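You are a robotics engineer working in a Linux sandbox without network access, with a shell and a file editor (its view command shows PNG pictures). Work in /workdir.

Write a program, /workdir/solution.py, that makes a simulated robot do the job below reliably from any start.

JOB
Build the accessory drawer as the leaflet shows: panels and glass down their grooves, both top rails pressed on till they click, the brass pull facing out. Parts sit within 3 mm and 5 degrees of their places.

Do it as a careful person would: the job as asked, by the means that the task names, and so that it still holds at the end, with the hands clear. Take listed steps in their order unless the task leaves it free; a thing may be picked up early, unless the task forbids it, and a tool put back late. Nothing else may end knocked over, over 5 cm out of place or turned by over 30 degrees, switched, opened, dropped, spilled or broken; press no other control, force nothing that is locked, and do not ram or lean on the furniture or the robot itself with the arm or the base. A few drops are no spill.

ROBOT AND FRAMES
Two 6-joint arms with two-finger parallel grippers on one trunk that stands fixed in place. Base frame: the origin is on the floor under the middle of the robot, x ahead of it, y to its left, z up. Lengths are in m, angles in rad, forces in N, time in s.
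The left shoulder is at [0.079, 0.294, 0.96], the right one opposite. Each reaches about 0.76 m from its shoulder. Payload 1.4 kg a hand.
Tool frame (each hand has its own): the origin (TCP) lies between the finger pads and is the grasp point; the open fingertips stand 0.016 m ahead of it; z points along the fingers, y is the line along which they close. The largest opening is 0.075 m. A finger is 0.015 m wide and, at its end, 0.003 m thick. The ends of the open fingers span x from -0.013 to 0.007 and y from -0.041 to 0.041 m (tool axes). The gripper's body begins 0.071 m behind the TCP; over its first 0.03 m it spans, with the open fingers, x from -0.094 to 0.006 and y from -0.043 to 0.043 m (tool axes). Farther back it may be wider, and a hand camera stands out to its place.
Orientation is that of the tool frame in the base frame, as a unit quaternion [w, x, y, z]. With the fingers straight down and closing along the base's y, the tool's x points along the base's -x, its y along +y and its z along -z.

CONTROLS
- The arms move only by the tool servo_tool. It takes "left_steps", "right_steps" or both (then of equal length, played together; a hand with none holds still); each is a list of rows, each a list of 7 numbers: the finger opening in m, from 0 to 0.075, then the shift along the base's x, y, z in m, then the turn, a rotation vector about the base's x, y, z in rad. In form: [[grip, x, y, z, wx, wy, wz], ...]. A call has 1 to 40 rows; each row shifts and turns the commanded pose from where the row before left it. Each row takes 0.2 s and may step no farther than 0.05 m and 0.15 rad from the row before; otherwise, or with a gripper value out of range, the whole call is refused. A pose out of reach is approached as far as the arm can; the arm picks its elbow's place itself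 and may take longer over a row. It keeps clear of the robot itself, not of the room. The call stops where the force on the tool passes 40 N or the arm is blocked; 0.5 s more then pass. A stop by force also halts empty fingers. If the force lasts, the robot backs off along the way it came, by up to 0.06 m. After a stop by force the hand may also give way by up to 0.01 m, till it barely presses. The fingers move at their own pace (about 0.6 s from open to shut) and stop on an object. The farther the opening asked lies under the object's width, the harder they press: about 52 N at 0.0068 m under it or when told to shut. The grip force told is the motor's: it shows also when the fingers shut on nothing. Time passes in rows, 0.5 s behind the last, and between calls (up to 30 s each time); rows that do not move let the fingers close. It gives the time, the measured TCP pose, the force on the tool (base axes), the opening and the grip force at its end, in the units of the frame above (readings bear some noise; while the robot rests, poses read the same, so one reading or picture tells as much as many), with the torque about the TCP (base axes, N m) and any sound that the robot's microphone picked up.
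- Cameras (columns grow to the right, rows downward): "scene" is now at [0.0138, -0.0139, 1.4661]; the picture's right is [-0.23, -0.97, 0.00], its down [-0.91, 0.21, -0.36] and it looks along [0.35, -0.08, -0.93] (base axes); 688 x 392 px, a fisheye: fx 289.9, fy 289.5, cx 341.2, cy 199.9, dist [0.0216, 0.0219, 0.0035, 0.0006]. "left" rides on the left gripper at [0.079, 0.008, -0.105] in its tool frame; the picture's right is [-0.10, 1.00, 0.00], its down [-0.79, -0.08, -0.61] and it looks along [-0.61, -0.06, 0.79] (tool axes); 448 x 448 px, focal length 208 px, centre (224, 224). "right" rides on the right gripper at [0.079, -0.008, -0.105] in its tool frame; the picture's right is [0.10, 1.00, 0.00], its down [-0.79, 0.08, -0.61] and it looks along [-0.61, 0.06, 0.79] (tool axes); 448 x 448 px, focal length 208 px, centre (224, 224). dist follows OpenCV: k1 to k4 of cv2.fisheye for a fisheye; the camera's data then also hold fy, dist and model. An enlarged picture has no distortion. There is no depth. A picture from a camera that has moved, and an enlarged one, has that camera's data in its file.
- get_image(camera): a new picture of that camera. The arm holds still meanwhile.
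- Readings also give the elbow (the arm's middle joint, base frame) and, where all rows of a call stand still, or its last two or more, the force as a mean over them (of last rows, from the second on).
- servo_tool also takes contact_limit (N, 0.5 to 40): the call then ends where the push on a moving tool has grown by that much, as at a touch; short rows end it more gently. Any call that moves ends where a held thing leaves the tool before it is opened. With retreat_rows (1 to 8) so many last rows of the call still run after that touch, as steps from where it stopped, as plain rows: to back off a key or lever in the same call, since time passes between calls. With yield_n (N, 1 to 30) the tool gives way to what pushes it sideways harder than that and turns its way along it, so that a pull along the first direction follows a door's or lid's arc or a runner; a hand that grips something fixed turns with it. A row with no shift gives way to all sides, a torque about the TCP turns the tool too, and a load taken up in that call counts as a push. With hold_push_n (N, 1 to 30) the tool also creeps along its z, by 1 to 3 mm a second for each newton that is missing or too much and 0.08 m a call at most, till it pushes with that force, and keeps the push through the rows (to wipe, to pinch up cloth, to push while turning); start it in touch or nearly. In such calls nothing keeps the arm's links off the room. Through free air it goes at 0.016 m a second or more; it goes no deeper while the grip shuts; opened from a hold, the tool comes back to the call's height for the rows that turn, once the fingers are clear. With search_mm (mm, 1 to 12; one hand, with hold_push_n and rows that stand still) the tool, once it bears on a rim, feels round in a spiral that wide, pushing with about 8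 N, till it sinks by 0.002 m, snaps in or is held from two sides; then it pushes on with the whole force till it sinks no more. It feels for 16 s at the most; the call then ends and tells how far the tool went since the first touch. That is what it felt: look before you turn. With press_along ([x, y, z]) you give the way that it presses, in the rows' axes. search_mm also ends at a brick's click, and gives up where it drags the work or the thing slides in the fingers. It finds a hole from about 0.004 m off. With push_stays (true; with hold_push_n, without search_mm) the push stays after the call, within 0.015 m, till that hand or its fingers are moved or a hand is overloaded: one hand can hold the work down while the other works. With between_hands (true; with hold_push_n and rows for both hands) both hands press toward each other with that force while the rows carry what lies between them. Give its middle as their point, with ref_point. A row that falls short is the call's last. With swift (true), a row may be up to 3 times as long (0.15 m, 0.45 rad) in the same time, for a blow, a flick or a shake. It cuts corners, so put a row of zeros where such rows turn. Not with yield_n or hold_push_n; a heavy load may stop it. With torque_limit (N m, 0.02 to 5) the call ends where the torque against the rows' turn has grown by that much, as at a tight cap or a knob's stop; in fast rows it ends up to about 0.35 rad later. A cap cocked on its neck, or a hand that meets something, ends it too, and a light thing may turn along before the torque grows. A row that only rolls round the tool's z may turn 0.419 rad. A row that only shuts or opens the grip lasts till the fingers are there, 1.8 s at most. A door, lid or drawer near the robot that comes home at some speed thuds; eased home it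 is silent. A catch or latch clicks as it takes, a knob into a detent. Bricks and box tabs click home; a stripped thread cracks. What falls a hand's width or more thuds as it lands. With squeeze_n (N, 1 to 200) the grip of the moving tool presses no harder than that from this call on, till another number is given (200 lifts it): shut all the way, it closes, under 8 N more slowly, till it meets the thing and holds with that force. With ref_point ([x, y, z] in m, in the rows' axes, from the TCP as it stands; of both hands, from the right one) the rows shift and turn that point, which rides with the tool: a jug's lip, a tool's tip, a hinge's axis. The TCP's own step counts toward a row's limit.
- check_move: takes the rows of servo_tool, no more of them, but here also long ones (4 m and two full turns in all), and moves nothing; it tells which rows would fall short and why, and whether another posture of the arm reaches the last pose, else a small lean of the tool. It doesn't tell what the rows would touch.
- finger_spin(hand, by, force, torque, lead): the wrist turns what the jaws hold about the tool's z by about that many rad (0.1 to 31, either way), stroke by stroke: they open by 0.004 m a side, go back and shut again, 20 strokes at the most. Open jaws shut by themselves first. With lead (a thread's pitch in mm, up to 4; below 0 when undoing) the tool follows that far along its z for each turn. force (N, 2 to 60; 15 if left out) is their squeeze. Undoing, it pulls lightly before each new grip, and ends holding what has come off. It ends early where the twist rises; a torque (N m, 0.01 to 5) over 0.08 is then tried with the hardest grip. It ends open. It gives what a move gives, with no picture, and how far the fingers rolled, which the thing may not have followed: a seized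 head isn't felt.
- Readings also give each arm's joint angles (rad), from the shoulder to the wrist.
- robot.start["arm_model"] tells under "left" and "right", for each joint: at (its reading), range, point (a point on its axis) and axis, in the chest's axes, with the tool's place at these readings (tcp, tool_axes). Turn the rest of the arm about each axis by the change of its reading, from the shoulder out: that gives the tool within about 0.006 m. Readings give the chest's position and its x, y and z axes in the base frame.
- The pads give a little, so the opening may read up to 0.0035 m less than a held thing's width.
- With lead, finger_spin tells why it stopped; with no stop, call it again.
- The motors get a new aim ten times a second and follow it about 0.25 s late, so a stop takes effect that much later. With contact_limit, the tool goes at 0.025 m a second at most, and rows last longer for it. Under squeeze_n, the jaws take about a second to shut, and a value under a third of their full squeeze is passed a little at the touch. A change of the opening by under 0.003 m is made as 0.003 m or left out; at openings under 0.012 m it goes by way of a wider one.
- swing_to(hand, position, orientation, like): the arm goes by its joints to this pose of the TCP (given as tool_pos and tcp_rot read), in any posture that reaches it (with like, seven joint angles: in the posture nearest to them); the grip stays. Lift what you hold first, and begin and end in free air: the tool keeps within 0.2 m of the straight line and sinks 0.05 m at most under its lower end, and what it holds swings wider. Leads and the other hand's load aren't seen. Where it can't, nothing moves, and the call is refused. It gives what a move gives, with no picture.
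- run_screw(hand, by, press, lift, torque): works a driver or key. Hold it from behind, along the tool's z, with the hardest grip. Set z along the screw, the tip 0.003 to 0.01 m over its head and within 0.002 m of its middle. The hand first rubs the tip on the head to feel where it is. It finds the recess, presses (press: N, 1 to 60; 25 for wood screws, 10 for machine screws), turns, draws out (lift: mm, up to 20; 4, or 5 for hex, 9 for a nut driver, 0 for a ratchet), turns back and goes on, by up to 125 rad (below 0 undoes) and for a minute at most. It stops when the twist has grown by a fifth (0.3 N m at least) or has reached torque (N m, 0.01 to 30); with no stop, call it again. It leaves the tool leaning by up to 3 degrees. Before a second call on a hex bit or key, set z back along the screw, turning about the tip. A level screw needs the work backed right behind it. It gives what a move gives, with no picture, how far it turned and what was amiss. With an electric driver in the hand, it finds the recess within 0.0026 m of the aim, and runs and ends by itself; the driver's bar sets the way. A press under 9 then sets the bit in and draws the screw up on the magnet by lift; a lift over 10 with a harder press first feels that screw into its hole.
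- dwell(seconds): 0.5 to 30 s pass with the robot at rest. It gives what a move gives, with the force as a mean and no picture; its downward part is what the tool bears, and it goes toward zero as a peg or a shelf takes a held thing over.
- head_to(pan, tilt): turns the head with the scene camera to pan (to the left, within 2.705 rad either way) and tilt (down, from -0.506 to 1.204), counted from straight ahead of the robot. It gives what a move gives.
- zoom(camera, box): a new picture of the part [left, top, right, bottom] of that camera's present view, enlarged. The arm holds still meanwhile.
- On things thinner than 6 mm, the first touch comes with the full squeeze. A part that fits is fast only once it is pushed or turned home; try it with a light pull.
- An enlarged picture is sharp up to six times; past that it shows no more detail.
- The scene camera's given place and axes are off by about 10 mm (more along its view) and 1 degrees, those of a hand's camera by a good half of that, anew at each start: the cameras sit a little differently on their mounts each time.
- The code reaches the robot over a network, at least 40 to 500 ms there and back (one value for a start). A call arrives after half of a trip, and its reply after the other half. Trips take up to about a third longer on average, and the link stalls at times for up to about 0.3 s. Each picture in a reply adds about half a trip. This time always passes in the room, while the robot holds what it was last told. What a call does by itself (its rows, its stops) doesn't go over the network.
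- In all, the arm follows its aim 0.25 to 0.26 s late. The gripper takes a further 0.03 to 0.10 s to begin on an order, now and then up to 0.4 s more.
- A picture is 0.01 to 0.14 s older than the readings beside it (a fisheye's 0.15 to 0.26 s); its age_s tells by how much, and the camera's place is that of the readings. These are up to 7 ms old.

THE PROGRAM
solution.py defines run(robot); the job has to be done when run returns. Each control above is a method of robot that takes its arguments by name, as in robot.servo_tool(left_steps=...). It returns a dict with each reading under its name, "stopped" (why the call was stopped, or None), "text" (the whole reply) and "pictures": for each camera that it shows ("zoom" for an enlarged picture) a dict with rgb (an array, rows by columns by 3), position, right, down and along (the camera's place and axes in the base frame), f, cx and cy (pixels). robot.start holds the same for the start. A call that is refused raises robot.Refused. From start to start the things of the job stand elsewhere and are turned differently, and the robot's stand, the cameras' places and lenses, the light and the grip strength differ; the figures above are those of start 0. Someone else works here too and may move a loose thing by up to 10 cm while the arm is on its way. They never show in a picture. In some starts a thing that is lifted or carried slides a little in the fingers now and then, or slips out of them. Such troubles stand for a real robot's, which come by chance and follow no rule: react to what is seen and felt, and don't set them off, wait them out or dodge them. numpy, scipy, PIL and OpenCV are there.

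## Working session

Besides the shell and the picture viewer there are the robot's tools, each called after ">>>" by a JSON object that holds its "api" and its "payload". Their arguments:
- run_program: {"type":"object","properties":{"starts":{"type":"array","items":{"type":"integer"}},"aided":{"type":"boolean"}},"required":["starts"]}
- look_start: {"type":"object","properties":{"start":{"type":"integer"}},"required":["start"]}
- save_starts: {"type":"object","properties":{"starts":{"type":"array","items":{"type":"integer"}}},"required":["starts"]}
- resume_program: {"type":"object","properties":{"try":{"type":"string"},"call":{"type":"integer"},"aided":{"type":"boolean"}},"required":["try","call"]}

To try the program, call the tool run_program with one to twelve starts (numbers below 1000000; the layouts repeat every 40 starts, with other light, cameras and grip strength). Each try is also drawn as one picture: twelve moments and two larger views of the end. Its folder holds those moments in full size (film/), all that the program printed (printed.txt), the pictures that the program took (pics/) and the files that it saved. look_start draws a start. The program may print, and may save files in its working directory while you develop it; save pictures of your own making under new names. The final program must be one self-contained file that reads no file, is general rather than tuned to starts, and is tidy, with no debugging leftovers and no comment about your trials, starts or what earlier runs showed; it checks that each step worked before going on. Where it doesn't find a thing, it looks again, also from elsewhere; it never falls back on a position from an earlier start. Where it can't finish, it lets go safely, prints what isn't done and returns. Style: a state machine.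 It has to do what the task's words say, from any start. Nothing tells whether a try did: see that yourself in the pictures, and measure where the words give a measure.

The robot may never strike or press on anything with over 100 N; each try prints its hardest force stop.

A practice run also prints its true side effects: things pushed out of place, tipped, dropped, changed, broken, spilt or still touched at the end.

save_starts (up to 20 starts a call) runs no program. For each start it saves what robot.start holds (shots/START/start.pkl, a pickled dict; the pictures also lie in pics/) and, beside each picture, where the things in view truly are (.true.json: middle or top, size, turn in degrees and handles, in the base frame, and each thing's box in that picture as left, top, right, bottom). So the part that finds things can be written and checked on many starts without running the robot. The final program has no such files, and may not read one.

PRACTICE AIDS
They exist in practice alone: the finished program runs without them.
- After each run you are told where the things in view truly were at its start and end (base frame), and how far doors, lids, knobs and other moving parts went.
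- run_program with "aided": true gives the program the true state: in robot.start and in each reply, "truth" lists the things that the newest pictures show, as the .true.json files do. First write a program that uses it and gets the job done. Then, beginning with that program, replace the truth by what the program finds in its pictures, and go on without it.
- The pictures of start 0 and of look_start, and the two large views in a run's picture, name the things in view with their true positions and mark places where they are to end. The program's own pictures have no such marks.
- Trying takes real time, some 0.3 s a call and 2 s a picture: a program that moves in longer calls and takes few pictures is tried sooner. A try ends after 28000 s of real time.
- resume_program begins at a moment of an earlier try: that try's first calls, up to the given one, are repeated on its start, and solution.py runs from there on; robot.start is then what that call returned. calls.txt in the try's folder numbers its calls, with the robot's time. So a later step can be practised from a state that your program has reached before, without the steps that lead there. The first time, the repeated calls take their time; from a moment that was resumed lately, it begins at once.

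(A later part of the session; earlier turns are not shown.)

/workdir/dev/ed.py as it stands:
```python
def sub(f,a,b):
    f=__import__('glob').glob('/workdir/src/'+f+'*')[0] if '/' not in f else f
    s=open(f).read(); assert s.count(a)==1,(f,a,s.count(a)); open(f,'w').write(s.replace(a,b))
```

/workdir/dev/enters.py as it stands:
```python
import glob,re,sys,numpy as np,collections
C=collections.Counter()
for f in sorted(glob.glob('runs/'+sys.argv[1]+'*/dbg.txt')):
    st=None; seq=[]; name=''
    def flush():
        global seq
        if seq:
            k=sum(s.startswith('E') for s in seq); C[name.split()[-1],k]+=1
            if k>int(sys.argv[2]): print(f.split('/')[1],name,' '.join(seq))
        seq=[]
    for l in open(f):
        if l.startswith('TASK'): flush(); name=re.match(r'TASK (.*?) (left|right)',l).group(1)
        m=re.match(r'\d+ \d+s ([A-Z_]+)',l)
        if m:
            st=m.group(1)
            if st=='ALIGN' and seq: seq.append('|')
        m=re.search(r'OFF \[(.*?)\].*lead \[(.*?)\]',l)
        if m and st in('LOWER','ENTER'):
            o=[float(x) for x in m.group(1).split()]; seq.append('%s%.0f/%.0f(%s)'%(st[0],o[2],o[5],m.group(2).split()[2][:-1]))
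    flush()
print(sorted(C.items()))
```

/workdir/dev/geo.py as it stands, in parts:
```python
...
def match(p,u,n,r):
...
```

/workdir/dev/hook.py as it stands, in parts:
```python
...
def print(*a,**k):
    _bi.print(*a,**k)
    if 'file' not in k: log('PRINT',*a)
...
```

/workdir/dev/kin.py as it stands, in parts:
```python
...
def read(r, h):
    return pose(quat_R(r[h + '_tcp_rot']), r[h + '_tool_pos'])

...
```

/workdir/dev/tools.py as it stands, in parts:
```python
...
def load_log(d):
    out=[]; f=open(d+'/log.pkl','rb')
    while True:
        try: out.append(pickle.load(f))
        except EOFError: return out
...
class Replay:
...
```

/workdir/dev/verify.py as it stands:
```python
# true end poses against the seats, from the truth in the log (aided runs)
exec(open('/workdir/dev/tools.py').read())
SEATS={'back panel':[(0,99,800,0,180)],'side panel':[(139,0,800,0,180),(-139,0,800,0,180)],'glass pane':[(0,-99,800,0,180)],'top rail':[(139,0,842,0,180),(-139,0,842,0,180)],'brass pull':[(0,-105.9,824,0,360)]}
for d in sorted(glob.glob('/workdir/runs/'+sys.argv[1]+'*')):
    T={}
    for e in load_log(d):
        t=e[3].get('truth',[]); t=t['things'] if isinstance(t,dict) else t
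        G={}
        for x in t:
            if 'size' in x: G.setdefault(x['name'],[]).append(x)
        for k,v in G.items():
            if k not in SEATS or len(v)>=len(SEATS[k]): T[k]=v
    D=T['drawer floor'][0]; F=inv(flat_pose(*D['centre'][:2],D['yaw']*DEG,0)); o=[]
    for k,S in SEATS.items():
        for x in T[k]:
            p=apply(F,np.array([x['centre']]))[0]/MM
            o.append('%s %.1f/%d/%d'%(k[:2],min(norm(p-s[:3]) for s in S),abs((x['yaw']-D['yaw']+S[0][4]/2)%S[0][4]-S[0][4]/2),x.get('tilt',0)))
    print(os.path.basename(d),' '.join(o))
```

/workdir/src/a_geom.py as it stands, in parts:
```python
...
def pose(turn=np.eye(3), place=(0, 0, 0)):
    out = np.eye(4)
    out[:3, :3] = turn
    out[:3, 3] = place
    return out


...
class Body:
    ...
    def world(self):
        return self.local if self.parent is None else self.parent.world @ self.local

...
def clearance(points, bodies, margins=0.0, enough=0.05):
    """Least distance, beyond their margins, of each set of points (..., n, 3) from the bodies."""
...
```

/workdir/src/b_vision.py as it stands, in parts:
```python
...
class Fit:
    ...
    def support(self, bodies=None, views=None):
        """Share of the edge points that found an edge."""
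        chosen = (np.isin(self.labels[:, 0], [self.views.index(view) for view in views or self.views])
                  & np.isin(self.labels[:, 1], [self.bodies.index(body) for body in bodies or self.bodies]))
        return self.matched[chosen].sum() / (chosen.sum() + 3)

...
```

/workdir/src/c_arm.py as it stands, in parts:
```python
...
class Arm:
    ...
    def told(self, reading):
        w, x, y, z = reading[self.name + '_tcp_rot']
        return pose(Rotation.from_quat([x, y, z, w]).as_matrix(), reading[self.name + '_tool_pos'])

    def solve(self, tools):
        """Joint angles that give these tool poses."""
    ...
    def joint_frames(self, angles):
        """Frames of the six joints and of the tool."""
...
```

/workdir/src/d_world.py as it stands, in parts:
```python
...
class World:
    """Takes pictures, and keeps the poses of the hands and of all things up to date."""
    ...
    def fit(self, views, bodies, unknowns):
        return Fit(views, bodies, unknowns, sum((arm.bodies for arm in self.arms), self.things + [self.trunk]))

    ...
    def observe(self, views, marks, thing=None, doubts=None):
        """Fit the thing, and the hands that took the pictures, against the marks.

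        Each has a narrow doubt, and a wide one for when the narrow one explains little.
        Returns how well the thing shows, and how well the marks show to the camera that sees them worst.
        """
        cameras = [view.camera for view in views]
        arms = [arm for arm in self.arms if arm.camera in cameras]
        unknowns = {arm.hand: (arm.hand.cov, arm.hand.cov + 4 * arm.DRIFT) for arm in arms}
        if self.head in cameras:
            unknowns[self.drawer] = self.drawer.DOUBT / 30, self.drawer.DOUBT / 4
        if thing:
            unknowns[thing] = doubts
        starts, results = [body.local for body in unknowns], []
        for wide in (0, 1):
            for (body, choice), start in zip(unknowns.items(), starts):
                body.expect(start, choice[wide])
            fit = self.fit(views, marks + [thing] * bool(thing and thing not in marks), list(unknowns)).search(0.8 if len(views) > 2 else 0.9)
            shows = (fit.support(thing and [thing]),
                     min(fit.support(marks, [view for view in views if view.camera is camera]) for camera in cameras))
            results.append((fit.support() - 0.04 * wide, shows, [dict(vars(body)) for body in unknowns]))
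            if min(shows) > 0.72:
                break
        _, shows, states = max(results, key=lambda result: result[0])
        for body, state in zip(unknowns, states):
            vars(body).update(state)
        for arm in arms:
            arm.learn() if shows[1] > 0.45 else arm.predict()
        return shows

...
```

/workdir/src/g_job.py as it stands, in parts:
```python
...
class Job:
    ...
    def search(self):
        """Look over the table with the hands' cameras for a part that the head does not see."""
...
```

View /tmp/a.png

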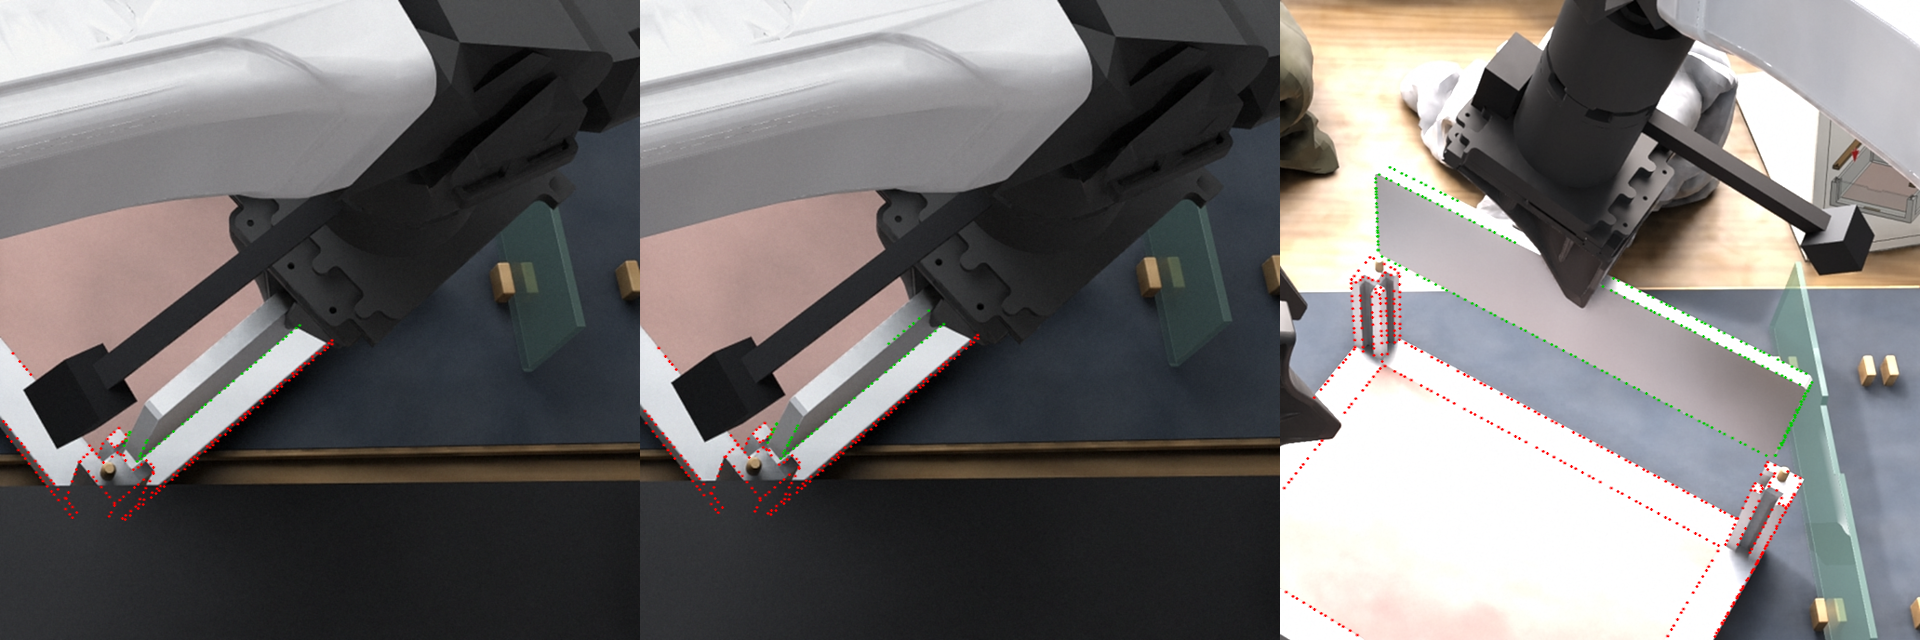

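```bash
cd /workdir; sed -n 110,240p src/f_plan.py; sed -n 312,360p src/f_plan.py
```

```text
class Planner:
    """Chooses hands, grasps and places from what the arms can reach."""
    EXTRA_MOVE, HOPELESS = 5.0, 60.0
    WALLS = Shape([block(-150, 150, -110, 110, 0, POST_TOP + 12)])

    def __init__(self, world):
        self.world = world
        self.grasps = {part: Grasps(*Grasps.from_above(part)) for part in world.parts}
        self.picks = {}
        self.drags = 0

    def crowding(self, arm, tools, openings, obstacles):
        """A cost that grows as the gripper nears the obstacles."""
        cost = np.zeros(len(tools))
        for opening in np.unique(openings):
            hull, same = arm.hull(opening), openings == opening
            free = clearance(apply(tools[same], hull), obstacles, 0.08 * np.maximum(-hull[:, 2] - 0.01, 0), 0.02)
            tips = np.vstack([hull[hull[:, 2] > 0] + np.array([x, y, 0]) * MM for x in (-5, 5) for y in (-3, 3)])
            tight = clearance(apply(tools[same], tips), obstacles, 0, 0.01) < -2 * MM
            cramped = (0.03 - clearance(apply(tools[same], hull), [self.world.trunk], 0, 0.03)) / 0.005
            cost[same] = np.where(free > -0.5 * MM, 2.0 * tight + cramped ** 2 + np.maximum(1.5 - free / MM, 0), np.inf)
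        return cost

    def access_costs(self, part, arm, frame, holds, *apart, grasps=None):
        """Cost of having the hand at each of these grasps while the part rests in this pose."""
        grasps, tools = grasps or self.grasps[part], frame @ holds
        cost = arm.strain(tools) + np.minimum(arm.strain(drawn_back(tools, 0.04, part.fallen)), 30) / 2
        usable = np.isfinite(cost)
        others = self.world.obstacles(part, *apart)
        cost[usable] += self.crowding(arm, tools[usable], grasps.opening[usable], others + [Body(part.shape, None, frame)])
        cost[usable] += self.crowding(arm, tools[usable], grasps.width[usable], others)
        return cost

    @staticmethod
    def discouragement(part, arm, grasps):
        """What grasps cost more because such ones failed where the part now lies."""
        return 3 * sum(grasps.like(part.world, task) for task in part.failures_here() if task.arm is arm) ** 2

    def pick_costs(self, part, arm, *apart):
        """Cost of taking the part where it lies, with each grasp."""
        if (part, arm, apart) not in self.picks:
            grasps = self.grasps[part]
            access = self.access_costs(part, arm, part.world, grasps.take, *apart) if part.found else 0
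            self.picks[part, arm, apart] = grasps.cost + access + self.discouragement(part, arm, grasps)
        return self.picks[part, arm, apart]

    def least_pick(self, part, *apart):
        return min(self.pick_costs(part, arm, *apart).min(initial=self.HOPELESS) for arm in self.world.arms)

    def hindered(self, part, drawers):
        """For each pose of the drawer, whether its walls would be in the way of all good grasps on the part."""
        grasps, drawer = self.grasps[part], self.world.drawer
        limit = self.least_pick(part, drawer) + self.EXTRA_MOVE
        hands = np.array([apply(part.world @ grasps.take[k], arm.hull(grasps.opening[k])[::5]) for arm in self.world.arms
                          for k in np.flatnonzero(self.pick_costs(part, arm, drawer) < limit)] or [part.hull])
        walls = [[Body(self.WALLS, None, frame)] for frame in drawers]
        return np.array([clearance(part.hull, wall, 0, 0.1) < 0.09 and clearance(hands, wall).max() < 0.008 for wall in walls])

    def teeters(self, part):
        """Whether the part hangs over the board's edge, from where it may topple."""
        board = self.world.board
        return isinstance(part, Pull) and (abs(inv(board.world) @ part.world)[:2, 3] > board.shape.half[:2]).any()

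    def seat_costs(self, part, arm, seat, drawers):
        """Cost of each grasp for setting the part into this seat, for each pose of the drawer."""
        world, grasps = self.world, self.grasps[part]
        around = [Body(world.drawer.shape), Body(part.shape, None, seat)]
        around += [Body(other.shape, None, place) for other in world.parts[:world.parts.index(part)] for place in other.seats]
        usable = np.isfinite(self.crowding(arm, seat @ grasps.hold, grasps.opening, around))
        tools = drawers[:, None] @ (seat @ grasps.hold[usable])
        cost = np.full((len(drawers), len(usable)), np.inf)
        cost[:, usable] = arm.strain(tools) + arm.strain(raised(tools, part.ENTRY + 0.016))
        return cost + 2 * np.maximum(grasps.cost - 3, 0)

    def effort(self, part, seat, drawers):
        """Least cost of seating the part, at once or after a change of grasp, for each pose of the drawer."""
        best = np.full(len(drawers), self.HOPELESS)
        for arm, turn in product(self.world.arms, part.TURNS):
            picks = self.grasps[part].cost if part.fallen else self.pick_costs(part, arm, self.world.drawer)
            if np.isfinite(picks).any():
                seats = self.seat_costs(part, arm, seat @ turn, drawers)
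                best = np.minimum(best, (picks + seats).min(1))
                if not isinstance(part, Panel):
                    best = np.minimum(best, picks.min() + self.EXTRA_MOVE + (self.grasps[part].cost + seats).min(1))
        return best

    def shared_efforts(self, part, drawers):
        """For each free seat that the part may take, the effort for it and for its twin."""
        seats = self.world.free_seats(part)
        twins = [other for other in self.world.to_do if other.seats is part.seats and other is not part]
        return np.array([self.effort(part, seat, drawers) + sum(self.effort(twin, rest, drawers) for twin in twins)
                         for seat, rest in zip(seats, seats[::-1])])

    def to_seat(self, part, seats):
        """The cheapest transfer of the part to one of these seats, after its cost."""
        drawer, best = self.world.drawer, (np.inf, None)
        for arm, seat in product(self.world.arms, seats):
            cost = self.pick_costs(part, arm) + self.seat_costs(part, arm, seat, drawer.world[None])[0]
            if cost.min() < best[0]:
                best = cost.min(), Transfer(part, arm, self.grasps[part], cost.argmin(), drawer, seat, part.ENTRY)
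        return best

    def free_places(self, part):
        """Level poses on the board at which the part would lie clear of everything."""
        world, half = self.world, part.shape.half
        places = np.array([spot(side * x, y, 0, yaw) for side in (-1, 1) for x in range(230, 420, 30)
                           for y in range(-135, 136, 30) for yaw in range(0, 360, 30)])
        length, width = half[:2] / MM + [12, 22]
        outline = points_along([((-length, y, 4), (length, y, 4)) for y in np.linspace(-width, width, 13)], 5)[0]
        spots = abs(apply(places, outline))
        places = places[(spots[..., 0].min(1) > 0.195) & (spots.max(1) < [0.45, 0.18, 1]).all(1)]
        return places[clearance(apply(world.board.world @ places, outline), world.obstacles(part)) > 0]

    def to_board(self, part, seats, drawer):
        """The best transfer to a free place from which the part is easy to seat, after its cost."""
        world, grasps, best = self.world, self.grasps[part], (np.inf, None)
        places = self.free_places(part)
        uprights = world.board.world @ places @ part.resting(part.RESTS[0][0])
        for arm in world.arms:
            later = grasps.cost + np.min([self.seat_costs(part, arm, seat @ turn, drawer[None])[0]
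                                          for seat, turn in product(seats, part.TURNS)], 0).clip(0, 20)
            onward = (later + arm.strain(uprights[:, None] @ grasps.hold)).min(1) + norm((uprights - part.world)[:, :3, 3])
            for roll, extra in part.RESTS[:3] if part.world[2, 2] > -0.5 else part.RESTS:
                picks, goals = self.pick_costs(part, arm) + extra + self.EXTRA_MOVE, places @ part.resting(roll)
                rough = onward + (picks + arm.strain((world.board.world @ goals)[:, None] @ grasps.hold)).min(1)
                for k in np.argsort(rough)[:min(8, np.isfinite(rough).sum())]:
                    now = picks + self.access_costs(part, arm, world.board.world @ goals[k], grasps.hold)
                    cost = now.min() + (later + self.access_costs(part, arm, uprights[k], grasps.hold)).min()
                    if cost < best[0]:
                        best = cost, Transfer(part, arm, grasps, now.argmin(), world.board, goals[k])
        return best
            yield np.array([between(start, middle, share) for share in shares]
                           + [middle @ spot(0, 0, 0, way * turn) for turn in range(6, 181, 6)])

    def best_drawer_path(self, hemmed_in):
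        """The path after which the rest of the job is easiest, and the loose parts in its way."""
        world, best = self.world, (np.inf, None, [])
        paths = list(self.drawer_paths())
        firsts = {id(part.seats): part for part in world.to_do[::-1]}.values()
        efforts = sum(self.shared_efforts(part, world.board.world @ np.concatenate(paths)).min(0) for part in firsts)
        outline = Shape([block(-158, 158, -118, 118, 4, 5)]).hull
        loose = [part for part in world.to_do if part.found and not isinstance(part, Panel) and len(part.failures) < 3]
        for path, effort in zip(paths, np.split(efforts, np.cumsum([len(path) for path in paths]))):
            spots, steps = apply(world.board.world @ path, outline), np.arange(len(path))
            free = clearance(spots, world.obstacles(world.drawer, *loose))
            blocked = np.cumsum(free < min(free[0], 0)) > 0
            met = [(np.cumsum(clearance(spots, [part]) < 0.005) * steps > 0)
                   | self.hindered(part, world.board.world @ path) | self.teeters(part) for part in loose]
            clearing = sum(hit * (self.EXTRA_MOVE + self.least_pick(part) - self.least_pick(part, world.drawer))
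                           for part, hit in zip(loose, met))
            clearing += 600 * (0.1 - clearance(spots, hemmed_in, 0, 0.1))
            slight = np.array([near(path[0], frame, 5, 10) for frame in path])
            moving = (steps > 0) * (self.EXTRA_MOVE * 2 ** max(self.drags - 3, 0) + self.HOPELESS * slight) + 0.15 * steps
            cost = np.where(blocked, np.inf, effort + clearing + moving)
            end = cost.argmin()
            if cost[end] < best[0]:
                best = cost[end], path[:end + 1], [part for part, hit in zip(loose, met) if hit[end]]
        return best[1:]

    def drag_along(self, path):
        """The transfer that takes the drawer farthest along the path."""
        world, options = self.world, []
        grasps = Grasps(*Grasps.on_drawer(world.parts[0].done))
        for arm in world.arms:
            tools = (world.board.world @ path)[:, None] @ grasps.hold
            strain = np.maximum.accumulate(arm.strain(tools) + arm.strain(raised(tools, 0.05)) / 2)
            usable = np.flatnonzero(strain[1] < 6)
            usable = usable[np.isfinite(self.crowding(arm, tools[0, usable], grasps.opening[usable], world.obstacles()))]
            failed = sum((grasps.like(world.drawer.world, task) for task in world.drawer.failures), 0 * grasps.cost)
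            for k in usable:
                free = clearance(apply(tools[:, k], arm.hull(grasps.opening[k])), world.obstacles(world.drawer))
                count = np.cumprod((strain[:, k] < 6) & (free > min(0.012, free[0] - MM))).sum()
                if count > 1:
                    cost = grasps.cost[k] + 3 * failed[k] ** 2 + strain[count - 1, k] - count + self.EXTRA_MOVE * (count < len(path))
                    options.append((cost, Transfer(world.drawer, arm, grasps, k, world.board, path[:count])))
        return min(options, key=lambda option: option[0])[1] if options else None

    def make_room(self, *hemmed_in):
        """A transfer after which the drawer stands better or can be moved, or None."""
        path, in_the_way = self.best_drawer_path(hemmed_in)
```

```bash
cd /workdir && export OMP_NUM_THREADS=1; python3 - <<'E'
exec(open('dev/ed.py').read())
sub('f_', """            clearing += 600 * (0.1 - clearance(spots, hemmed_in, 0, 0.1))
""", """            clearing += 600 * (0.1 - clearance(spots, hemmed_in, 0, 0.1)) + 100 * (0.04 - clearance(spots, [world.trunk], 0, 0.04))
""")
sub('d_', """        Returns how well the thing shows, and how well the marks show to the camera that sees them worst.
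""", """        Returns how well the thing shows, and how well the marks show to the camera that sees them worst.
        Less is asked of the head, from which the arms hide much.
""")
sub('d_', """            shows = (fit.support(thing and [thing]),
                     min(fit.support(marks, [view for view in views if view.camera is camera]) for camera in cameras))
""", """            by_camera = [fit.support(marks, [view for view in views if view.camera is camera]) + 0.12 * (camera is self.head)
                         for camera in cameras]
            shows = fit.support(thing and [thing]), min(by_camera)
""")
E
dev/mk; cat dev/simplan.py | head -30; (time timeout 500 python3 dev/simplan.py 4 8 34 1) 2>&1 | cut -c1-250 | tail -20
```

```text
# plans the whole job on the true layouts, teleporting things
exec(open('/workdir/dev/tools.py').read())
for s in [int(a) for a in sys.argv[1:]] or range(40):
    w=true_world(s); w.head.local=pose(place=(0.02,0,1.47)); P=Planner(w); out=[]; t=time.time()
    for a in w.arms:
        a.tool=a.tool_at(a.rest_angles); a.predict()
        for l,f in zip(a.links,a.joint_frames(a.rest_angles)[1:]): l.local=f
    while w.to_do and len(out)<14:
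        T=P.next_transfer()
        if T is None: out.append('FAIL '+w.to_do[0].name); break
        lean=np.degrees(np.arcsin(-T.hold[2,0])); tag=T.arm.name[0].upper()
        if T.thing is w.drawer:
            out.append('DRAG%s %.0f>%.0f,y%.0f(l%.0f)'%(tag,yaw_of(T.goal[0])/DEG,yaw_of(T.goal[-1])/DEG,T.goal[-1][1,3]/MM,lean)); w.drawer.local=w.board.world@T.goal[-1]
        elif T.base is w.board:
            out.append('STAGE%s %s(%.1f)'%(tag,T.thing.name[-4:],P.pick_costs(T.thing,T.arm)[T.index])); T.thing.local=w.board.world@T.goal
        else:
            c=P.pick_costs(T.thing,T.arm)[T.index]+P.seat_costs(T.thing,T.arm,T.goal,w.drawer.world[None])[0,T.index]
            for f,sg in zip(T.arm.fingers,(1,-1)): f.local=shift(y=sg*T.width/2)
            lo=next(P.lookouts(T),None)
            out.append('%s%.1f/%s'%(tag,c,'NO' if lo is None else '%.0f'%(100*norm((lo@w.other(T.arm).camera.local-T.over_goal(0))[:2,3])))); T.thing.parent=w.drawer; T.thing.local=T.goal; T.thing.done=True; T.thing.found=True
    print(s,' '.join(out),'%.0fs'%(time.time()-t),flush=True)
4 DRAGL -90>-66,y0(l0) R0.1/36 L0.3/28 L1.3/29 R0.1/29 L0.9/29 R0.0/36 L0.8/29 46s
8 R0.5/29 L2.0/29 L0.1/31 R0.1/29 L1.4/29 R0.0/34 DRAGL 106>100,y-25(l0) L6.4/29 59s
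34 DRAGL -76>-100,y-50(l0) R0.0/29 R1.1/29 L0.3/28 R0.1/29 L0.3/28 R0.3/36 L1.2/29 58s
1 STAGEL pull(8.1) DRAGL 2>-34,y-50(l0) R0.3/29 L0.9/28 L0.3/36 R0.1/29 L0.1/29 R0.0/29 L0.6/36 72s

real	3m55.203s
user	3m46.504s
sys	0m6.248s
```

```bash
cd /workdir; cp -r src dev/src_032
```

```text
(no output)
```

>>> {"api": "run_program", "payload": {"starts": [81,90,91,92,93,94,95,96,97,98,99,100], "aided": true}}

```text
start 81: the program ran to its end; ended at 930 s after 581 calls; force stops 0; side effects: none; picture: runs/032_start81/film.png
truly, at the start (base frame, m): drawer floor middle [0.478, -0.057, 0.796], turned -87.0 degrees; side panel middle [0.458, 0.181, 0.784], turned -89.0 degrees; side panel middle [0.457, 0.246, 0.784], turned -89.0 degrees; back panel middle [0.437, -0.314, 0.784], turned 1.0 degrees; glass pane middle [0.436, -0.249, 0.784], turned 1.0 degrees; brass pull middle [0.256, -0.067, 0.755], turned -118.0 degrees; top rail middle [0.423, 0.38, 0.757], turned 125.0 degrees; top rail middle [0.444, -0.435, 0.759], turned 61.0 degrees; grey work board middle [0.432, -0.034, 0.752], turned -89.0 degrees
truly, at the end (base frame, m): drawer floor middle [0.387, -0.034, 0.796], turned -122.0 degrees; side panel middle [0.312, -0.151, 0.8], turned -122.0 degrees; side panel middle [0.462, 0.083, 0.8], turned 58.0 degrees; back panel middle [0.471, -0.086, 0.8], turned 58.0 degrees; glass pane middle [0.303, 0.019, 0.8], turned 58.0 degrees; brass pull middle [0.297, 0.023, 0.824], turned -122.0 degrees; top rail middle [0.461, 0.084, 0.842], turned 57.0 degrees; top rail middle [0.312, -0.151, 0.842], turned 58.0 degrees
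carry: the left arm was stopped: stopped in row 5 (left hand): the held thing left the tool; the commanded pose is now the measured one
solution.py:2420: UserWarning: Gimbal lock detected. Setting third angle to zero since it is not possible to uniquely determine all angles.
  _wrap(Job,'approach',None,lambda j: (log(j.robot.n,'%.0fs'%j.robot.t,'APPROACH'), j.task.giver and (_task(0,j.task),log('   meeting',show(j.task.thing.world)))))
The drawer is built.

start 90: the program ran to its end; ended at 604 s after 460 calls; force stops 0; side effects: none; picture: runs/032_start90/film.png
truly, at the start (base frame, m): drawer floor middle [0.367, 0.0, 0.796], turned 178.0 degrees; side panel middle [0.401, 0.241, 0.784], turned -91.0 degrees; side panel middle [0.401, 0.306, 0.784], turned -91.0 degrees; back panel middle [0.365, -0.253, 0.784], turned -1.0 degrees; glass pane middle [0.366, -0.188, 0.784], turned -1.0 degrees; brass pull middle [0.247, 0.23, 0.756], turned 163.0 degrees; top rail middle [0.372, 0.45, 0.756], turned 140.0 degrees; top rail middle [0.348, -0.412, 0.755], turned 126.0 degrees; grey work board middle [0.368, 0.027, 0.752], turned -91.0 degrees; olive lounge shorts middle [0.699, 0.235, 0.77], its own corners (two of the hem, then the upper outer ends) [[0.748, 0.226, 0.741], [0.744, 0.337, 0.741], [0.627, 0.36, 0.744], [0.602, 0.218, 0.743]], the middle of its top edge [0.676, 0.316, 0.741], 19% lying open
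truly, at the end (base frame, m): drawer floor middle [0.367, 0.0, 0.796], turned 178.0 degrees; side panel middle [0.228, 0.003, 0.8], turned 178.0 degrees; side panel middle [0.506, -0.005, 0.8], turned 178.0 degrees; back panel middle [0.364, -0.099, 0.8], turned -2.0 degrees; glass pane middle [0.369, 0.099, 0.8], turned -2.0 degrees; brass pull middle [0.369, 0.106, 0.824], turned 178.0 degrees; top rail middle [0.228, 0.004, 0.842], turned -2.0 degrees; top rail middle [0.506, -0.005, 0.842], turned 178.0 degrees
watch: the right arm was stopped: stopped in row 12 (right hand): the arm was blocked (arm near the robot's body); the commanded pose is now the measured one
The drawer is built.

start 91: the program ran to its end; ended at 617 s after 455 calls; force stops 0; side effects: none; picture: runs/032_start91/film.png
truly, at the start (base frame, m): drawer floor middle [0.425, -0.19, 0.796], turned -90.0 degrees; side panel middle [0.455, 0.025, 0.784], turned -90.0 degrees; side panel middle [0.455, 0.09, 0.784], turned -90.0 degrees; back panel middle [0.425, -0.47, 0.784], turned 0.0 degrees; glass pane middle [0.425, -0.405, 0.784], turned 0.0 degrees; brass pull middle [0.278, 0.153, 0.756], turned -118.0 degrees; top rail middle [0.419, 0.254, 0.754], turned 125.0 degrees; top rail middle [0.428, -0.601, 0.754], turned 105.0 degrees; grey work board middle [0.425, -0.19, 0.752], turned -90.0 degrees
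truly, at the end (base frame, m): drawer floor middle [0.425, -0.19, 0.796], turned -90.0 degrees; side panel middle [0.426, -0.329, 0.8], turned -90.0 degrees; side panel middle [0.424, -0.051, 0.8], turned -90.0 degrees; back panel middle [0.525, -0.189, 0.8], turned 90.0 degrees; glass pane middle [0.326, -0.189, 0.8], turned 90.0 degrees; brass pull middle [0.319, -0.19, 0.824], turned -90.0 degrees; top rail middle [0.425, -0.051, 0.842], turned 90.0 degrees; top rail middle [0.425, -0.329, 0.842], turned 90.0 degrees
descend: the second top rail has moved
The drawer is built.

start 92: the program ran to its end; ended at 929 s after 536 calls; force stops 0; side effects: none; picture: runs/032_start92/film.png
truly, at the start (base frame, m): drawer floor middle [0.473, -0.058, 0.796], turned 81.0 degrees; side panel middle [0.468, 0.151, 0.784], turned -90.0 degrees; side panel middle [0.468, 0.216, 0.784], turned -90.0 degrees; back panel middle [0.44, -0.344, 0.784], turned 0.0 degrees; glass pane middle [0.44, -0.279, 0.784], turned 0.0 degrees; brass pull middle [0.297, -0.023, 0.756], turned -3.0 degrees; top rail middle [0.479, 0.363, 0.754], turned -125.0 degrees; top rail middle [0.35, -0.454, 0.76], turned 108.0 degrees; grey work board middle [0.439, -0.064, 0.752], turned -90.0 degrees
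truly, at the end (base frame, m): drawer floor middle [0.394, -0.062, 0.796], turned 58.0 degrees; side panel middle [0.467, 0.056, 0.8], turned -122.0 degrees; side panel middle [0.321, -0.181, 0.8], turned -122.0 degrees; back panel middle [0.31, -0.011, 0.8], turned 58.0 degrees; glass pane middle [0.479, -0.114, 0.8], turned 58.0 degrees; brass pull middle [0.484, -0.118, 0.824], turned 58.0 degrees; top rail middle [0.467, 0.056, 0.842], turned -122.0 degrees; top rail middle [0.321, -0.18, 0.842], turned 58.0 degrees
The drawer is built.

start 93: the program ran to its end; ended at 588 s after 468 calls; force stops 0; side effects: none; picture: runs/032_start93/film.png
truly, at the start (base frame, m): drawer floor middle [0.455, 0.066, 0.796], turned -178.0 degrees; side panel middle [0.47, 0.23, 0.784], turned -91.0 degrees; side panel middle [0.471, 0.295, 0.784], turned -91.0 degrees; back panel middle [0.433, -0.264, 0.784], turned -1.0 degrees; glass pane middle [0.434, -0.199, 0.784], turned -1.0 degrees; brass pull middle [0.286, 0.325, 0.756], turned -120.0 degrees; top rail middle [0.451, 0.451, 0.755], turned 47.0 degrees; top rail middle [0.38, -0.417, 0.754], turned 72.0 degrees; grey work board middle [0.437, 0.016, 0.752], turned -91.0 degrees
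truly, at the end (base frame, m): drawer floor middle [0.388, 0.015, 0.796], turned -141.0 degrees; side panel middle [0.28, -0.072, 0.8], turned -141.0 degrees; side panel middle [0.497, 0.101, 0.8], turned -141.0 degrees; back panel middle [0.451, -0.061, 0.8], turned 39.0 degrees; glass pane middle [0.326, 0.093, 0.8], turned 39.0 degrees; brass pull middle [0.321, 0.098, 0.824], turned -141.0 degrees; top rail middle [0.496, 0.102, 0.842], turned 39.0 degrees; top rail middle [0.279, -0.072, 0.842], turned -141.0 degrees
The drawer is built.

start 94: the program ran to its end; ended at 720 s after 539 calls; force stops 0; side effects: none; picture: runs/032_start94/film.png
truly, at the start (base frame, m): drawer floor middle [0.468, -0.217, 0.796], turned -77.0 degrees; side panel middle [0.451, 0.02, 0.784], turned -89.0 degrees; side panel middle [0.45, 0.085, 0.784], turned -89.0 degrees; back panel middle [0.433, -0.475, 0.784], turned 1.0 degrees; glass pane middle [0.431, -0.41, 0.784], turned 1.0 degrees; brass pull middle [0.299, 0.096, 0.756], turned -175.0 degrees; top rail middle [0.501, 0.209, 0.754], turned -76.0 degrees; top rail middle [0.355, -0.58, 0.759], turned -85.0 degrees; grey work board middle [0.426, -0.195, 0.752], turned -89.0 degrees
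truly, at the end (base frame, m): drawer floor middle [0.371, -0.192, 0.796], turned -84.0 degrees; side panel middle [0.386, -0.33, 0.8], turned -83.0 degrees; side panel middle [0.355, -0.054, 0.8], turned -84.0 degrees; back panel middle [0.47, -0.18, 0.8], turned -84.0 degrees; glass pane middle [0.272, -0.203, 0.8], turned 96.0 degrees; brass pull middle [0.265, -0.203, 0.824], turned -84.0 degrees; top rail middle [0.355, -0.054, 0.842], turned -84.0 degrees; top rail middle [0.386, -0.33, 0.842], turned -83.0 degrees
descend: the brass pull has moved
The drawer is built.

start 95: the program ran to its end; ended at 717 s after 501 calls; force stops 0; side effects: none; picture: runs/032_start95/film.png
truly, at the start (base frame, m): drawer floor middle [0.494, -0.112, 0.796], turned -174.0 degrees; side panel middle [0.505, 0.175, 0.784], turned -90.0 degrees; side panel middle [0.505, 0.24, 0.784], turned -90.0 degrees; back panel middle [0.475, -0.32, 0.784], turned 0.0 degrees; glass pane middle [0.475, -0.255, 0.784], turned 0.0 degrees; brass pull middle [0.323, 0.247, 0.756], turned 68.0 degrees; top rail middle [0.496, 0.328, 0.76], turned 74.0 degrees; top rail middle [0.434, -0.483, 0.754], turned -12.0 degrees; grey work board middle [0.475, -0.04, 0.752], turned -90.0 degrees
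truly, at the end (base frame, m): drawer floor middle [0.424, -0.037, 0.796], turned -131.0 degrees; side panel middle [0.334, -0.142, 0.8], turned -131.0 degrees; side panel middle [0.516, 0.068, 0.8], turned -131.0 degrees; back panel middle [0.499, -0.101, 0.8], turned 49.0 degrees; glass pane middle [0.349, 0.029, 0.8], turned 49.0 degrees; brass pull middle [0.344, 0.033, 0.824], turned -131.0 degrees; top rail middle [0.515, 0.069, 0.842], turned 49.0 degrees; top rail middle [0.334, -0.142, 0.842], turned 49.0 degrees
carry: the left arm was stopped: stopped in row 7 (left hand): the held thing left the tool; the commanded pose is now the measured one
The drawer is built.

start 96: the program ran to its end; ended at 635 s after 444 calls; force stops 0; side effects: none; picture: runs/032_start96/film.png
truly, at the start (base frame, m): drawer floor middle [0.493, -0.163, 0.796], turned 167.0 degrees; side panel middle [0.506, 0.08, 0.784], turned -89.0 degrees; side panel middle [0.506, 0.145, 0.784], turned -89.0 degrees; back panel middle [0.481, -0.415, 0.784], turned 1.0 degrees; glass pane middle [0.48, -0.35, 0.784], turned 1.0 degrees; brass pull middle [0.32, 0.239, 0.756], turned -164.0 degrees; top rail middle [0.475, 0.22, 0.762], turned -89.0 degrees; top rail middle [0.459, -0.578, 0.753], turned 100.0 degrees; grey work board middle [0.478, -0.135, 0.752], turned -89.0 degrees
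truly, at the end (base frame, m): drawer floor middle [0.422, -0.128, 0.796], turned 164.0 degrees; side panel middle [0.556, -0.167, 0.8], turned -16.0 degrees; side panel middle [0.289, -0.089, 0.8], turned 164.0 degrees; back panel middle [0.394, -0.223, 0.8], turned -17.0 degrees; glass pane middle [0.45, -0.033, 0.8], turned -16.0 degrees; brass pull middle [0.453, -0.026, 0.824], turned 164.0 degrees; top rail middle [0.289, -0.089, 0.842], turned 163.0 degrees; top rail middle [0.556, -0.167, 0.842], turned 164.0 degrees
approach: the second top rail is not where it was seen
The drawer is built.

start 97: the program ran to its end; ended at 566 s after 429 calls; force stops 0; side effects: none; picture: runs/032_start97/film.png
truly, at the start (base frame, m): drawer floor middle [0.416, -0.13, 0.796], turned -90.0 degrees; side panel middle [0.448, 0.085, 0.784], turned -90.0 degrees; side panel middle [0.448, 0.15, 0.784], turned -90.0 degrees; back panel middle [0.414, -0.41, 0.784], turned 0.0 degrees; glass pane middle [0.414, -0.345, 0.784], turned 0.0 degrees; brass pull middle [0.267, 0.056, 0.756], turned -103.0 degrees; top rail middle [0.478, 0.276, 0.754], turned -48.0 degrees; top rail middle [0.437, -0.552, 0.756], turned -130.0 degrees; grey work board middle [0.416, -0.13, 0.752], turned -90.0 degrees
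truly, at the end (base frame, m): drawer floor middle [0.416, -0.13, 0.796], turned -90.0 degrees; side panel middle [0.416, -0.269, 0.8], turned -90.0 degrees; side panel middle [0.417, 0.009, 0.8], turned -91.0 degrees; back panel middle [0.515, -0.132, 0.8], turned 89.0 degrees; glass pane middle [0.317, -0.129, 0.8], turned 90.0 degrees; brass pull middle [0.31, -0.129, 0.824], turned -90.0 degrees; top rail middle [0.417, 0.009, 0.842], turned -90.0 degrees; top rail middle [0.415, -0.269, 0.842], turned -90.0 degrees
The drawer is built.

start 98: the program ran to its end; ended at 768 s after 520 calls; force stops 0; side effects: none; picture: runs/032_start98/film.png
truly, at the start (base frame, m): drawer floor middle [0.46, -0.16, 0.796], turned -1.0 degrees; side panel middle [0.464, 0.108, 0.784], turned -91.0 degrees; side panel middle [0.465, 0.173, 0.784], turned -91.0 degrees; back panel middle [0.426, -0.387, 0.784], turned -1.0 degrees; glass pane middle [0.427, -0.322, 0.784], turned -1.0 degrees; brass pull middle [0.25, 0.186, 0.75], turned -109.0 degrees; top rail middle [0.462, 0.308, 0.757], turned 33.0 degrees; top rail middle [0.384, -0.535, 0.754], turned 149.0 degrees; grey work board middle [0.431, -0.107, 0.752], turned -91.0 degrees; white lounge t-shirt middle [0.738, -0.183, 0.784], its own corners (two of the hem, then the upper outer ends) [[0.832, -0.175, 0.743], [0.728, -0.201, 0.742], [0.819, -0.054, 0.752], [0.807, -0.242, 0.741]], the middle of its top edge [0.628, -0.151, 0.745], 12% lying open
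truly, at the end (base frame, m): drawer floor middle [0.382, -0.105, 0.796], turned -85.0 degrees; side panel middle [0.394, -0.244, 0.8], turned -85.0 degrees; back panel middle [0.481, -0.095, 0.8], turned 95.0 degrees; glass pane middle [0.283, -0.113, 0.8], turned 95.0 degrees; brass pull middle [0.276, -0.114, 0.824], turned -85.0 degrees; top rail middle [0.369, 0.033, 0.842], turned 95.0 degrees; top rail middle [0.394, -0.243, 0.842], turned 95.0 degrees
The drawer is built.

start 99: the program ran to its end; ended at 810 s after 568 calls; force stops 0; side effects: none; picture: runs/032_start99/film.png
truly, at the start (base frame, m): drawer floor middle [0.497, -0.111, 0.796], turned 106.0 degrees; side panel middle [0.504, 0.095, 0.784], turned -91.0 degrees; side panel middle [0.505, 0.16, 0.784], turned -91.0 degrees; back panel middle [0.467, -0.4, 0.784], turned -1.0 degrees; glass pane middle [0.468, -0.335, 0.784], turned -1.0 degrees; brass pull middle [0.368, 0.12, 0.756], turned 58.0 degrees; top rail middle [0.543, 0.3, 0.754], turned 123.0 degrees; top rail middle [0.416, -0.476, 0.762], turned -113.0 degrees; grey work board middle [0.471, -0.12, 0.752], turned -91.0 degrees
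truly, at the end (base frame, m): drawer floor middle [0.419, -0.121, 0.796], turned -128.0 degrees; side panel middle [0.335, -0.232, 0.8], turned -128.0 degrees; side panel middle [0.502, -0.011, 0.8], turned -128.0 degrees; back panel middle [0.497, -0.181, 0.8], turned 52.0 degrees; glass pane middle [0.34, -0.06, 0.8], turned 52.0 degrees; brass pull middle [0.335, -0.056, 0.824], turned -128.0 degrees; top rail middle [0.503, -0.011, 0.842], turned 52.0 degrees; top rail middle [0.334, -0.231, 0.842], turned -128.0 degrees
The drawer is built.

start 100: the program ran to its end; ended at 842 s after 516 calls; force stops 0; side effects: none; picture: runs/032_start100/film.png
truly, at the start (base frame, m): drawer floor middle [0.432, -0.065, 0.796], turned 12.0 degrees; side panel middle [0.466, 0.107, 0.784], turned -90.0 degrees; side panel middle [0.466, 0.172, 0.784], turned -90.0 degrees; back panel middle [0.439, -0.388, 0.784], turned 0.0 degrees; glass pane middle [0.439, -0.323, 0.784], turned 0.0 degrees; brass pull middle [0.357, 0.296, 0.756], turned 14.0 degrees; top rail middle [0.435, 0.247, 0.762], turned -90.0 degrees; top rail middle [0.437, -0.533, 0.754], turned -25.0 degrees; grey work board middle [0.437, -0.108, 0.752], turned -90.0 degrees
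truly, at the end (base frame, m): drawer floor middle [0.389, -0.109, 0.796], turned -90.0 degrees; side panel middle [0.391, -0.247, 0.8], turned -90.0 degrees; back panel middle [0.488, -0.108, 0.8], turned 90.0 degrees; glass pane middle [0.29, -0.109, 0.8], turned 90.0 degrees; brass pull middle [0.283, -0.109, 0.824], turned -90.0 degrees; top rail middle [0.388, 0.03, 0.842], turned -90.0 degrees; top rail middle [0.39, -0.248, 0.842], turned -90.0 degrees
approach: the brass pull is not where it was seen
The drawer is built.
```

```bash
cd /workdir && export OMP_NUM_THREADS=1; python3 dev/verify.py 032; grep -h -B1 -A1 "HEARD snap" runs/032*/dbg.txt | grep -A1 HEARD | grep push | cut -c1-40 | tr '\n' ';'; grep -B4 -A12 "PRINT watch" runs/032_start90/dbg.txt | cut -c1-200; python3 dev/enters.py 032 1 | tail -20
```

```text
032_start100 ba 1.0/0/0 si 2.2/0/0 si 0.0/0/0 gl 0.0/0/0 to 1.0/0/0 to 1.0/0/0 br 0.1/0/3
032_start81 ba 0.5/0/0 si 1.6/0/0 si 1.6/0/0 gl 0.5/0/0 to 0.4/1/0 to 1.6/0/0 br 0.9/0/3
032_start90 ba 0.5/0/0 si 1.9/0/0 si 0.2/0/0 gl 1.5/0/0 to 0.9/0/0 to 0.2/0/0 br 1.7/0/3
032_start91 ba 1.4/0/0 si 1.0/0/0 si 1.0/0/0 gl 1.0/0/1 to 0.0/0/0 to 0.0/0/0 br 0.1/0/4
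032_start92 ba 1.5/0/0 si 0.7/0/0 si 1.3/0/0 gl 1.1/0/0 to 0.7/0/0 to 0.7/0/0 br 0.2/0/3
032_start93 ba 1.2/0/0 si 0.5/0/0 si 1.8/0/0 gl 1.1/0/0 to 0.5/0/0 to 1.1/0/0 br 0.8/0/3
032_start94 ba 1.7/0/0 si 0.5/1/0 si 1.5/0/0 gl 0.8/0/0 to 1.5/0/0 to 0.5/1/0 br 0.7/0/4
032_start95 ba 1.0/0/0 si 1.2/0/0 si 0.8/0/0 gl 1.1/0/0 to 1.1/0/0 to 1.2/0/0 br 0.5/0/3
032_start96 ba 0.7/1/0 si 0.8/0/0 si 0.9/0/0 gl 0.7/0/0 to 0.9/1/0 to 0.8/0/0 br 1.8/0/3
032_start97 ba 2.0/1/0 si 0.0/0/0 si 1.0/1/0 gl 1.0/0/0 to 1.0/0/0 to 1.0/0/0 br 1.0/0/3
032_start98 ba 1.4/0/0 si 0.5/0/0 si 0.5/0/0 gl 0.7/0/1 to 1.0/0/0 to 0.5/0/0 br 0.6/0/4
032_start99 ba 1.0/0/0 si 2.2/0/0 si 2.6/0/0 gl 1.0/0/0 to 1.6/0/0 to 0.7/0/0 br 0.6/0/3
   push 18 [-0.4  0.8 16.9] (389.1 34.7 ;   push 18 [-0.8  0.6 16. ] (391.6 -245.;   push 14 [-2.8 -3.7 10.8] (313.3 -154.;   push 18 [-1.4  1.  18.4] (461.5 91.2 ;   push 18 [ 4.1  2.7 16.2] (502.1 -24.2;   push 18 [ 2.  -2.7 17.1] (219.8 -4.6 ;   push 18 [ 1.6 -1.6 17. ] (423.5 -327.;   push 18 [-2.8  5.7 16. ] (416.4 -55.9;   push 10 [-6.4  3.2  7.8] (464.1 53.4 ;   push 18 [ 2.   0.8 16.6] (319.5 -175.;   push 14 [ 1.4  2.1 12.3] (277.1 -72.8;   push 14 [ 3.9 -1.3 14. ] (495.3 101.3;   push 18 [ 1.2  0.  17.5] (351.8 -52.4;   push 10 [3.2 1.  8.4] (387.9 -331.7 8;   push 10 [ 0.6 -0.2  8.9] (505.3 60.1 ;   push 18 [ 0.4  0.5 17.9] (333.7 -146.;   push 14 [-0.1  1.1 12. ] (290.0 -91.2;   push 14 [-1.4 -0.5 13.4] (550.5 -188.;   push 14 [-3.6  2.3 13.4] (415.9 12.2 ;   push 10 [5.3 0.2 8.9] (415.7 -267.6 8;   push 14 [-0.7  0.2 12. ] (396.0 -242.;   push 14 [-2.1  1.2 11.7] (367.5 23.2 ;   push 18 [ 1.4 -0.2 14.5] (335.7 -235.;   push 14 [ 2.  -1.5 15.1] (487.4 5.5 8;312 418s CARRY
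   315 obs l[-1.1 2.9 1.4|6.9 4.8 0.4] M 79/74 T 85/95 d[-0.1 0.3 0.0|0.0 0.5 0.3]
315 428s WATCH
   lookout (125.0 -195.4 971.5 | y153.9 p5.7 r142.0)
PRINT watch: the right arm was stopped: stopped in row 12 (right hand): the arm was blocked (arm near the robot's body); the commanded pose is now the measured one
317 436s RECOVER
   grip 0.0211
318 437s REGAIN
   322 best drawer floor 0.79 (366.2 1.0 748.0 | y178.4 p0.0 r-0.0)
   322 best drawer floor 0.79 (366.2 1.0 748.0 | y178.4 p0.0 r-0.0)
   324 obs l[-1.1 3.1 1.2|7.3 5.1 0.5] M 78/80 T 90/94 d[-0.0 0.1 0.0|-0.0 0.1 0.5]
324 440s CARRY
   327 obsn l[-1.4 3.2 1.2|8.4 5.4 1.1] M 71/66 T 90/95 d[-0.1 0.0 0.0|-0.0 -0.0 -0.1]
327 445s WATCH
   lookout (366.1 -156.0 992.1 | y-80.0 p53.0 r180.0)
   330 obs r[-0.2 0.0 1.2|1.2 -0.4 -1.0] M 77
330 460s ALIGN
032_start81 second top rail E5/6(-0) E1/2(-2)
032_start90 second top rail E9/9(-8) | E3/4(-4) L0/2(-9)
032_start91 second side panel E70/72(-14) | E61/62(-7) L0/2(-12) L0/2(-17)
032_start92 glass pane E64/66(-0) E60/61(-1) L-0/2(-5) L-0/2(-10) L-0/0(-14)
032_start92 first top rail E6/4(-4) E2/1(-5)
032_start94 second top rail E5/9(-10) | E1/1(-5)
032_start95 glass pane E64/66(1) E60/61(1) L0/2(-4) L0/2(-9) L0/0(-14)
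032_start96 first side panel E65/66(-7) E60/61(-7) L-0/0(-11)
032_start98 second top rail E7/5(-3) E2/0(-4)
032_start99 second top rail E9/12(-5) | E6/8(-1) E0/2(-2)
[(('pane', 1), 10), (('pane', 2), 2), (('panel', 1), 34), (('panel', 2), 2), (('pull', 1), 12), (('rail', 1), 18), (('rail', 2), 5), (('rail', 3), 1)]
```

```bash
cd /workdir && export OMP_NUM_THREADS=1; python3 - <<'E'
exec(open('dev/tools.py').read())
import re
L=load_log('runs/032_start90')
print(L[316][1],L[316][3]['text'][:400])
r=L[317][3]; print({k:r[k] for k in r if k.startswith('right')}, len(L[317][2]['right_steps']))
R=Replay('runs/032_start90'); w=World(R); a=w.arms[1]
F=a.joint_frames(a.solve(a.told(r))); print(F[:,:3,3])
T=pose(Rotation.from_euler('ZYX',[153.9,5.7,142],degrees=True).as_matrix(),(.125,-.1954,.9715)); print(a.solve(T)); print(a.joint_frames(a.solve(T))[:,:3,3])
# all lookouts used
out=[]
for f in sorted(glob.glob('runs/0[23][0-9]_*/dbg.txt')):
    arm=None; ls=open(f).read().split('\n')
    for i,l in enumerate(ls):
        m=re.match(r'TASK .*? (left|right) to (\S+)',l)
        if m: arm=w.arms[m.group(1)=='left'] if m.group(2)!='None' else None
        m=re.search(r'lookout \((\S+) (\S+) (\S+) \| y(\S+) p(\S+) r(\S+)\)',l)
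        if m and arm:
            v=[float(x) for x in m.groups()]; T=pose(Rotation.from_euler('ZYX',v[3:],degrees=True).as_matrix(),np.array(v[:3])/1000)
            q=arm.solve(T); P=arm.joint_frames(q)[:,:3,3]*[1,arm.side,1]
            out.append((min(P[3:,0]),q[0]*arm.side,P[2].round(2),P[3].round(2),P[4].round(2),P[6].round(2),'BLOCKED' if 'blocked' in ls[i+1] else '',f[5:16]))
for o in sorted(out,key=lambda o:o[0])[:12]: print('%.3f %.2f'%o[:2],*o[2:])
print([o for o in out if o[6]])
E
```

```text
check_move every row is in reach
{'right_tool_pos': [0.1865, -0.2665, 0.9827], 'right_tcp_rot': [0.207, 0.306, 0.909, 0.193], 'right_contact_force': [1.0, -0.7, 0.7], 'right_wrist_torque': [-0.01, 0.01, -0.02], 'right_opening': 0.0749, 'right_grip_force': 0.0, 'right_joint angles': [-0.391, -0.902, 0.0, 2.4, 1.229, 1.166, 0.347], 'right_elbow': [-0.113, -0.2289, 1.124], "right joints allow a turn about the tool's z of": [0.698, -0.349]} 14
[[ 0.06  -0.3    0.96 ]
 [ 0.079 -0.308  0.96 ]
 [-0.113 -0.228  1.124]
 [ 0.109 -0.32   1.202]
 [ 0.136 -0.332  1.134]
 [ 0.136 -0.332  1.134]
 [ 0.186 -0.267  0.983]]
[-0.02  -1.099  2.286  1.556 -0.553  0.516]
[[ 0.06  -0.3    0.96 ]
 [ 0.08  -0.3    0.96 ]
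 [-0.155 -0.296  1.08 ]
 [ 0.079 -0.3    1.175]
 [ 0.108 -0.301  1.106]
 [ 0.108 -0.301  1.106]
 [ 0.125 -0.195  0.972]]
0.034 -0.49 [-0.14  0.41  1.06] [0.03 0.31 1.22] [0.08 0.29 1.17] [0.15 0.25 1.01]  022_start2/
0.034 -0.51 [-0.14  0.41  1.06] [0.03 0.31 1.22] [0.08 0.29 1.17] [0.15 0.25 1.01]  022_start2/
0.034 -0.51 [-0.14  0.41  1.06] [0.03 0.31 1.22] [0.08 0.29 1.17] [0.15 0.25 1.01]  022_start2/
0.048 -1.00 [-0.06  0.49  1.05] [0.05 0.32 1.2 ] [0.07 0.28 1.14] [0.13 0.19 1.01]  021_start30
0.056 -0.06 [-0.15  0.31  1.09] [0.06 0.3  1.23] [0.1  0.3  1.18] [0.14 0.18 1.06]  028_start70
0.056 -1.82 [0.12 0.52 1.06] [0.07 0.33 1.22] [0.06 0.28 1.17] [0.11 0.19 1.03]  022_start39
0.057 -1.39 [0.02 0.52 1.07] [0.06 0.32 1.22] [0.07 0.27 1.17] [0.13 0.16 1.05]  032_start98
0.059 -0.57 [-0.12  0.42  1.08] [0.06 0.3  1.22] [0.1  0.27 1.17] [0.16 0.18 1.04]  028_start69
0.059 -1.60 [0.07 0.52 1.06] [0.06 0.32 1.22] [0.06 0.27 1.17] [0.11 0.18 1.03]  029_start79
0.060 -1.54 [0.05 0.52 1.07] [0.06 0.32 1.23] [0.06 0.27 1.17] [0.13 0.16 1.05]  032_start10
0.066 -1.35 [0.02 0.49 1.12] [0.07 0.27 1.24] [0.07 0.23 1.17] [0.14 0.19 1.02]  020_start21
0.069 -0.92 [-0.06  0.46  1.1 ] [0.07 0.29 1.23] [0.1  0.24 1.18] [0.17 0.14 1.06]  021_start29
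[(np.float64(0.10196481297332044), np.float64(0.4315450713901935), array([-0.12,  0.22,  1.11]), array([0.1 , 0.32, 1.17]), array([0.12, 0.33, 1.1 ]), array([0.17, 0.25, 0.96]), 'BLOCKED', '023_start2/'), (np.float64(0.07882840248852568), np.float64(0.01970567649162502), array([-0.16,  0.3 ,  1.08]), array([0.08, 0.3 , 1.17]), array([0.11, 0.3 , 1.11]), array([0.12, 0.2 , 0.97]), 'BLOCKED', '032_start90')]
```

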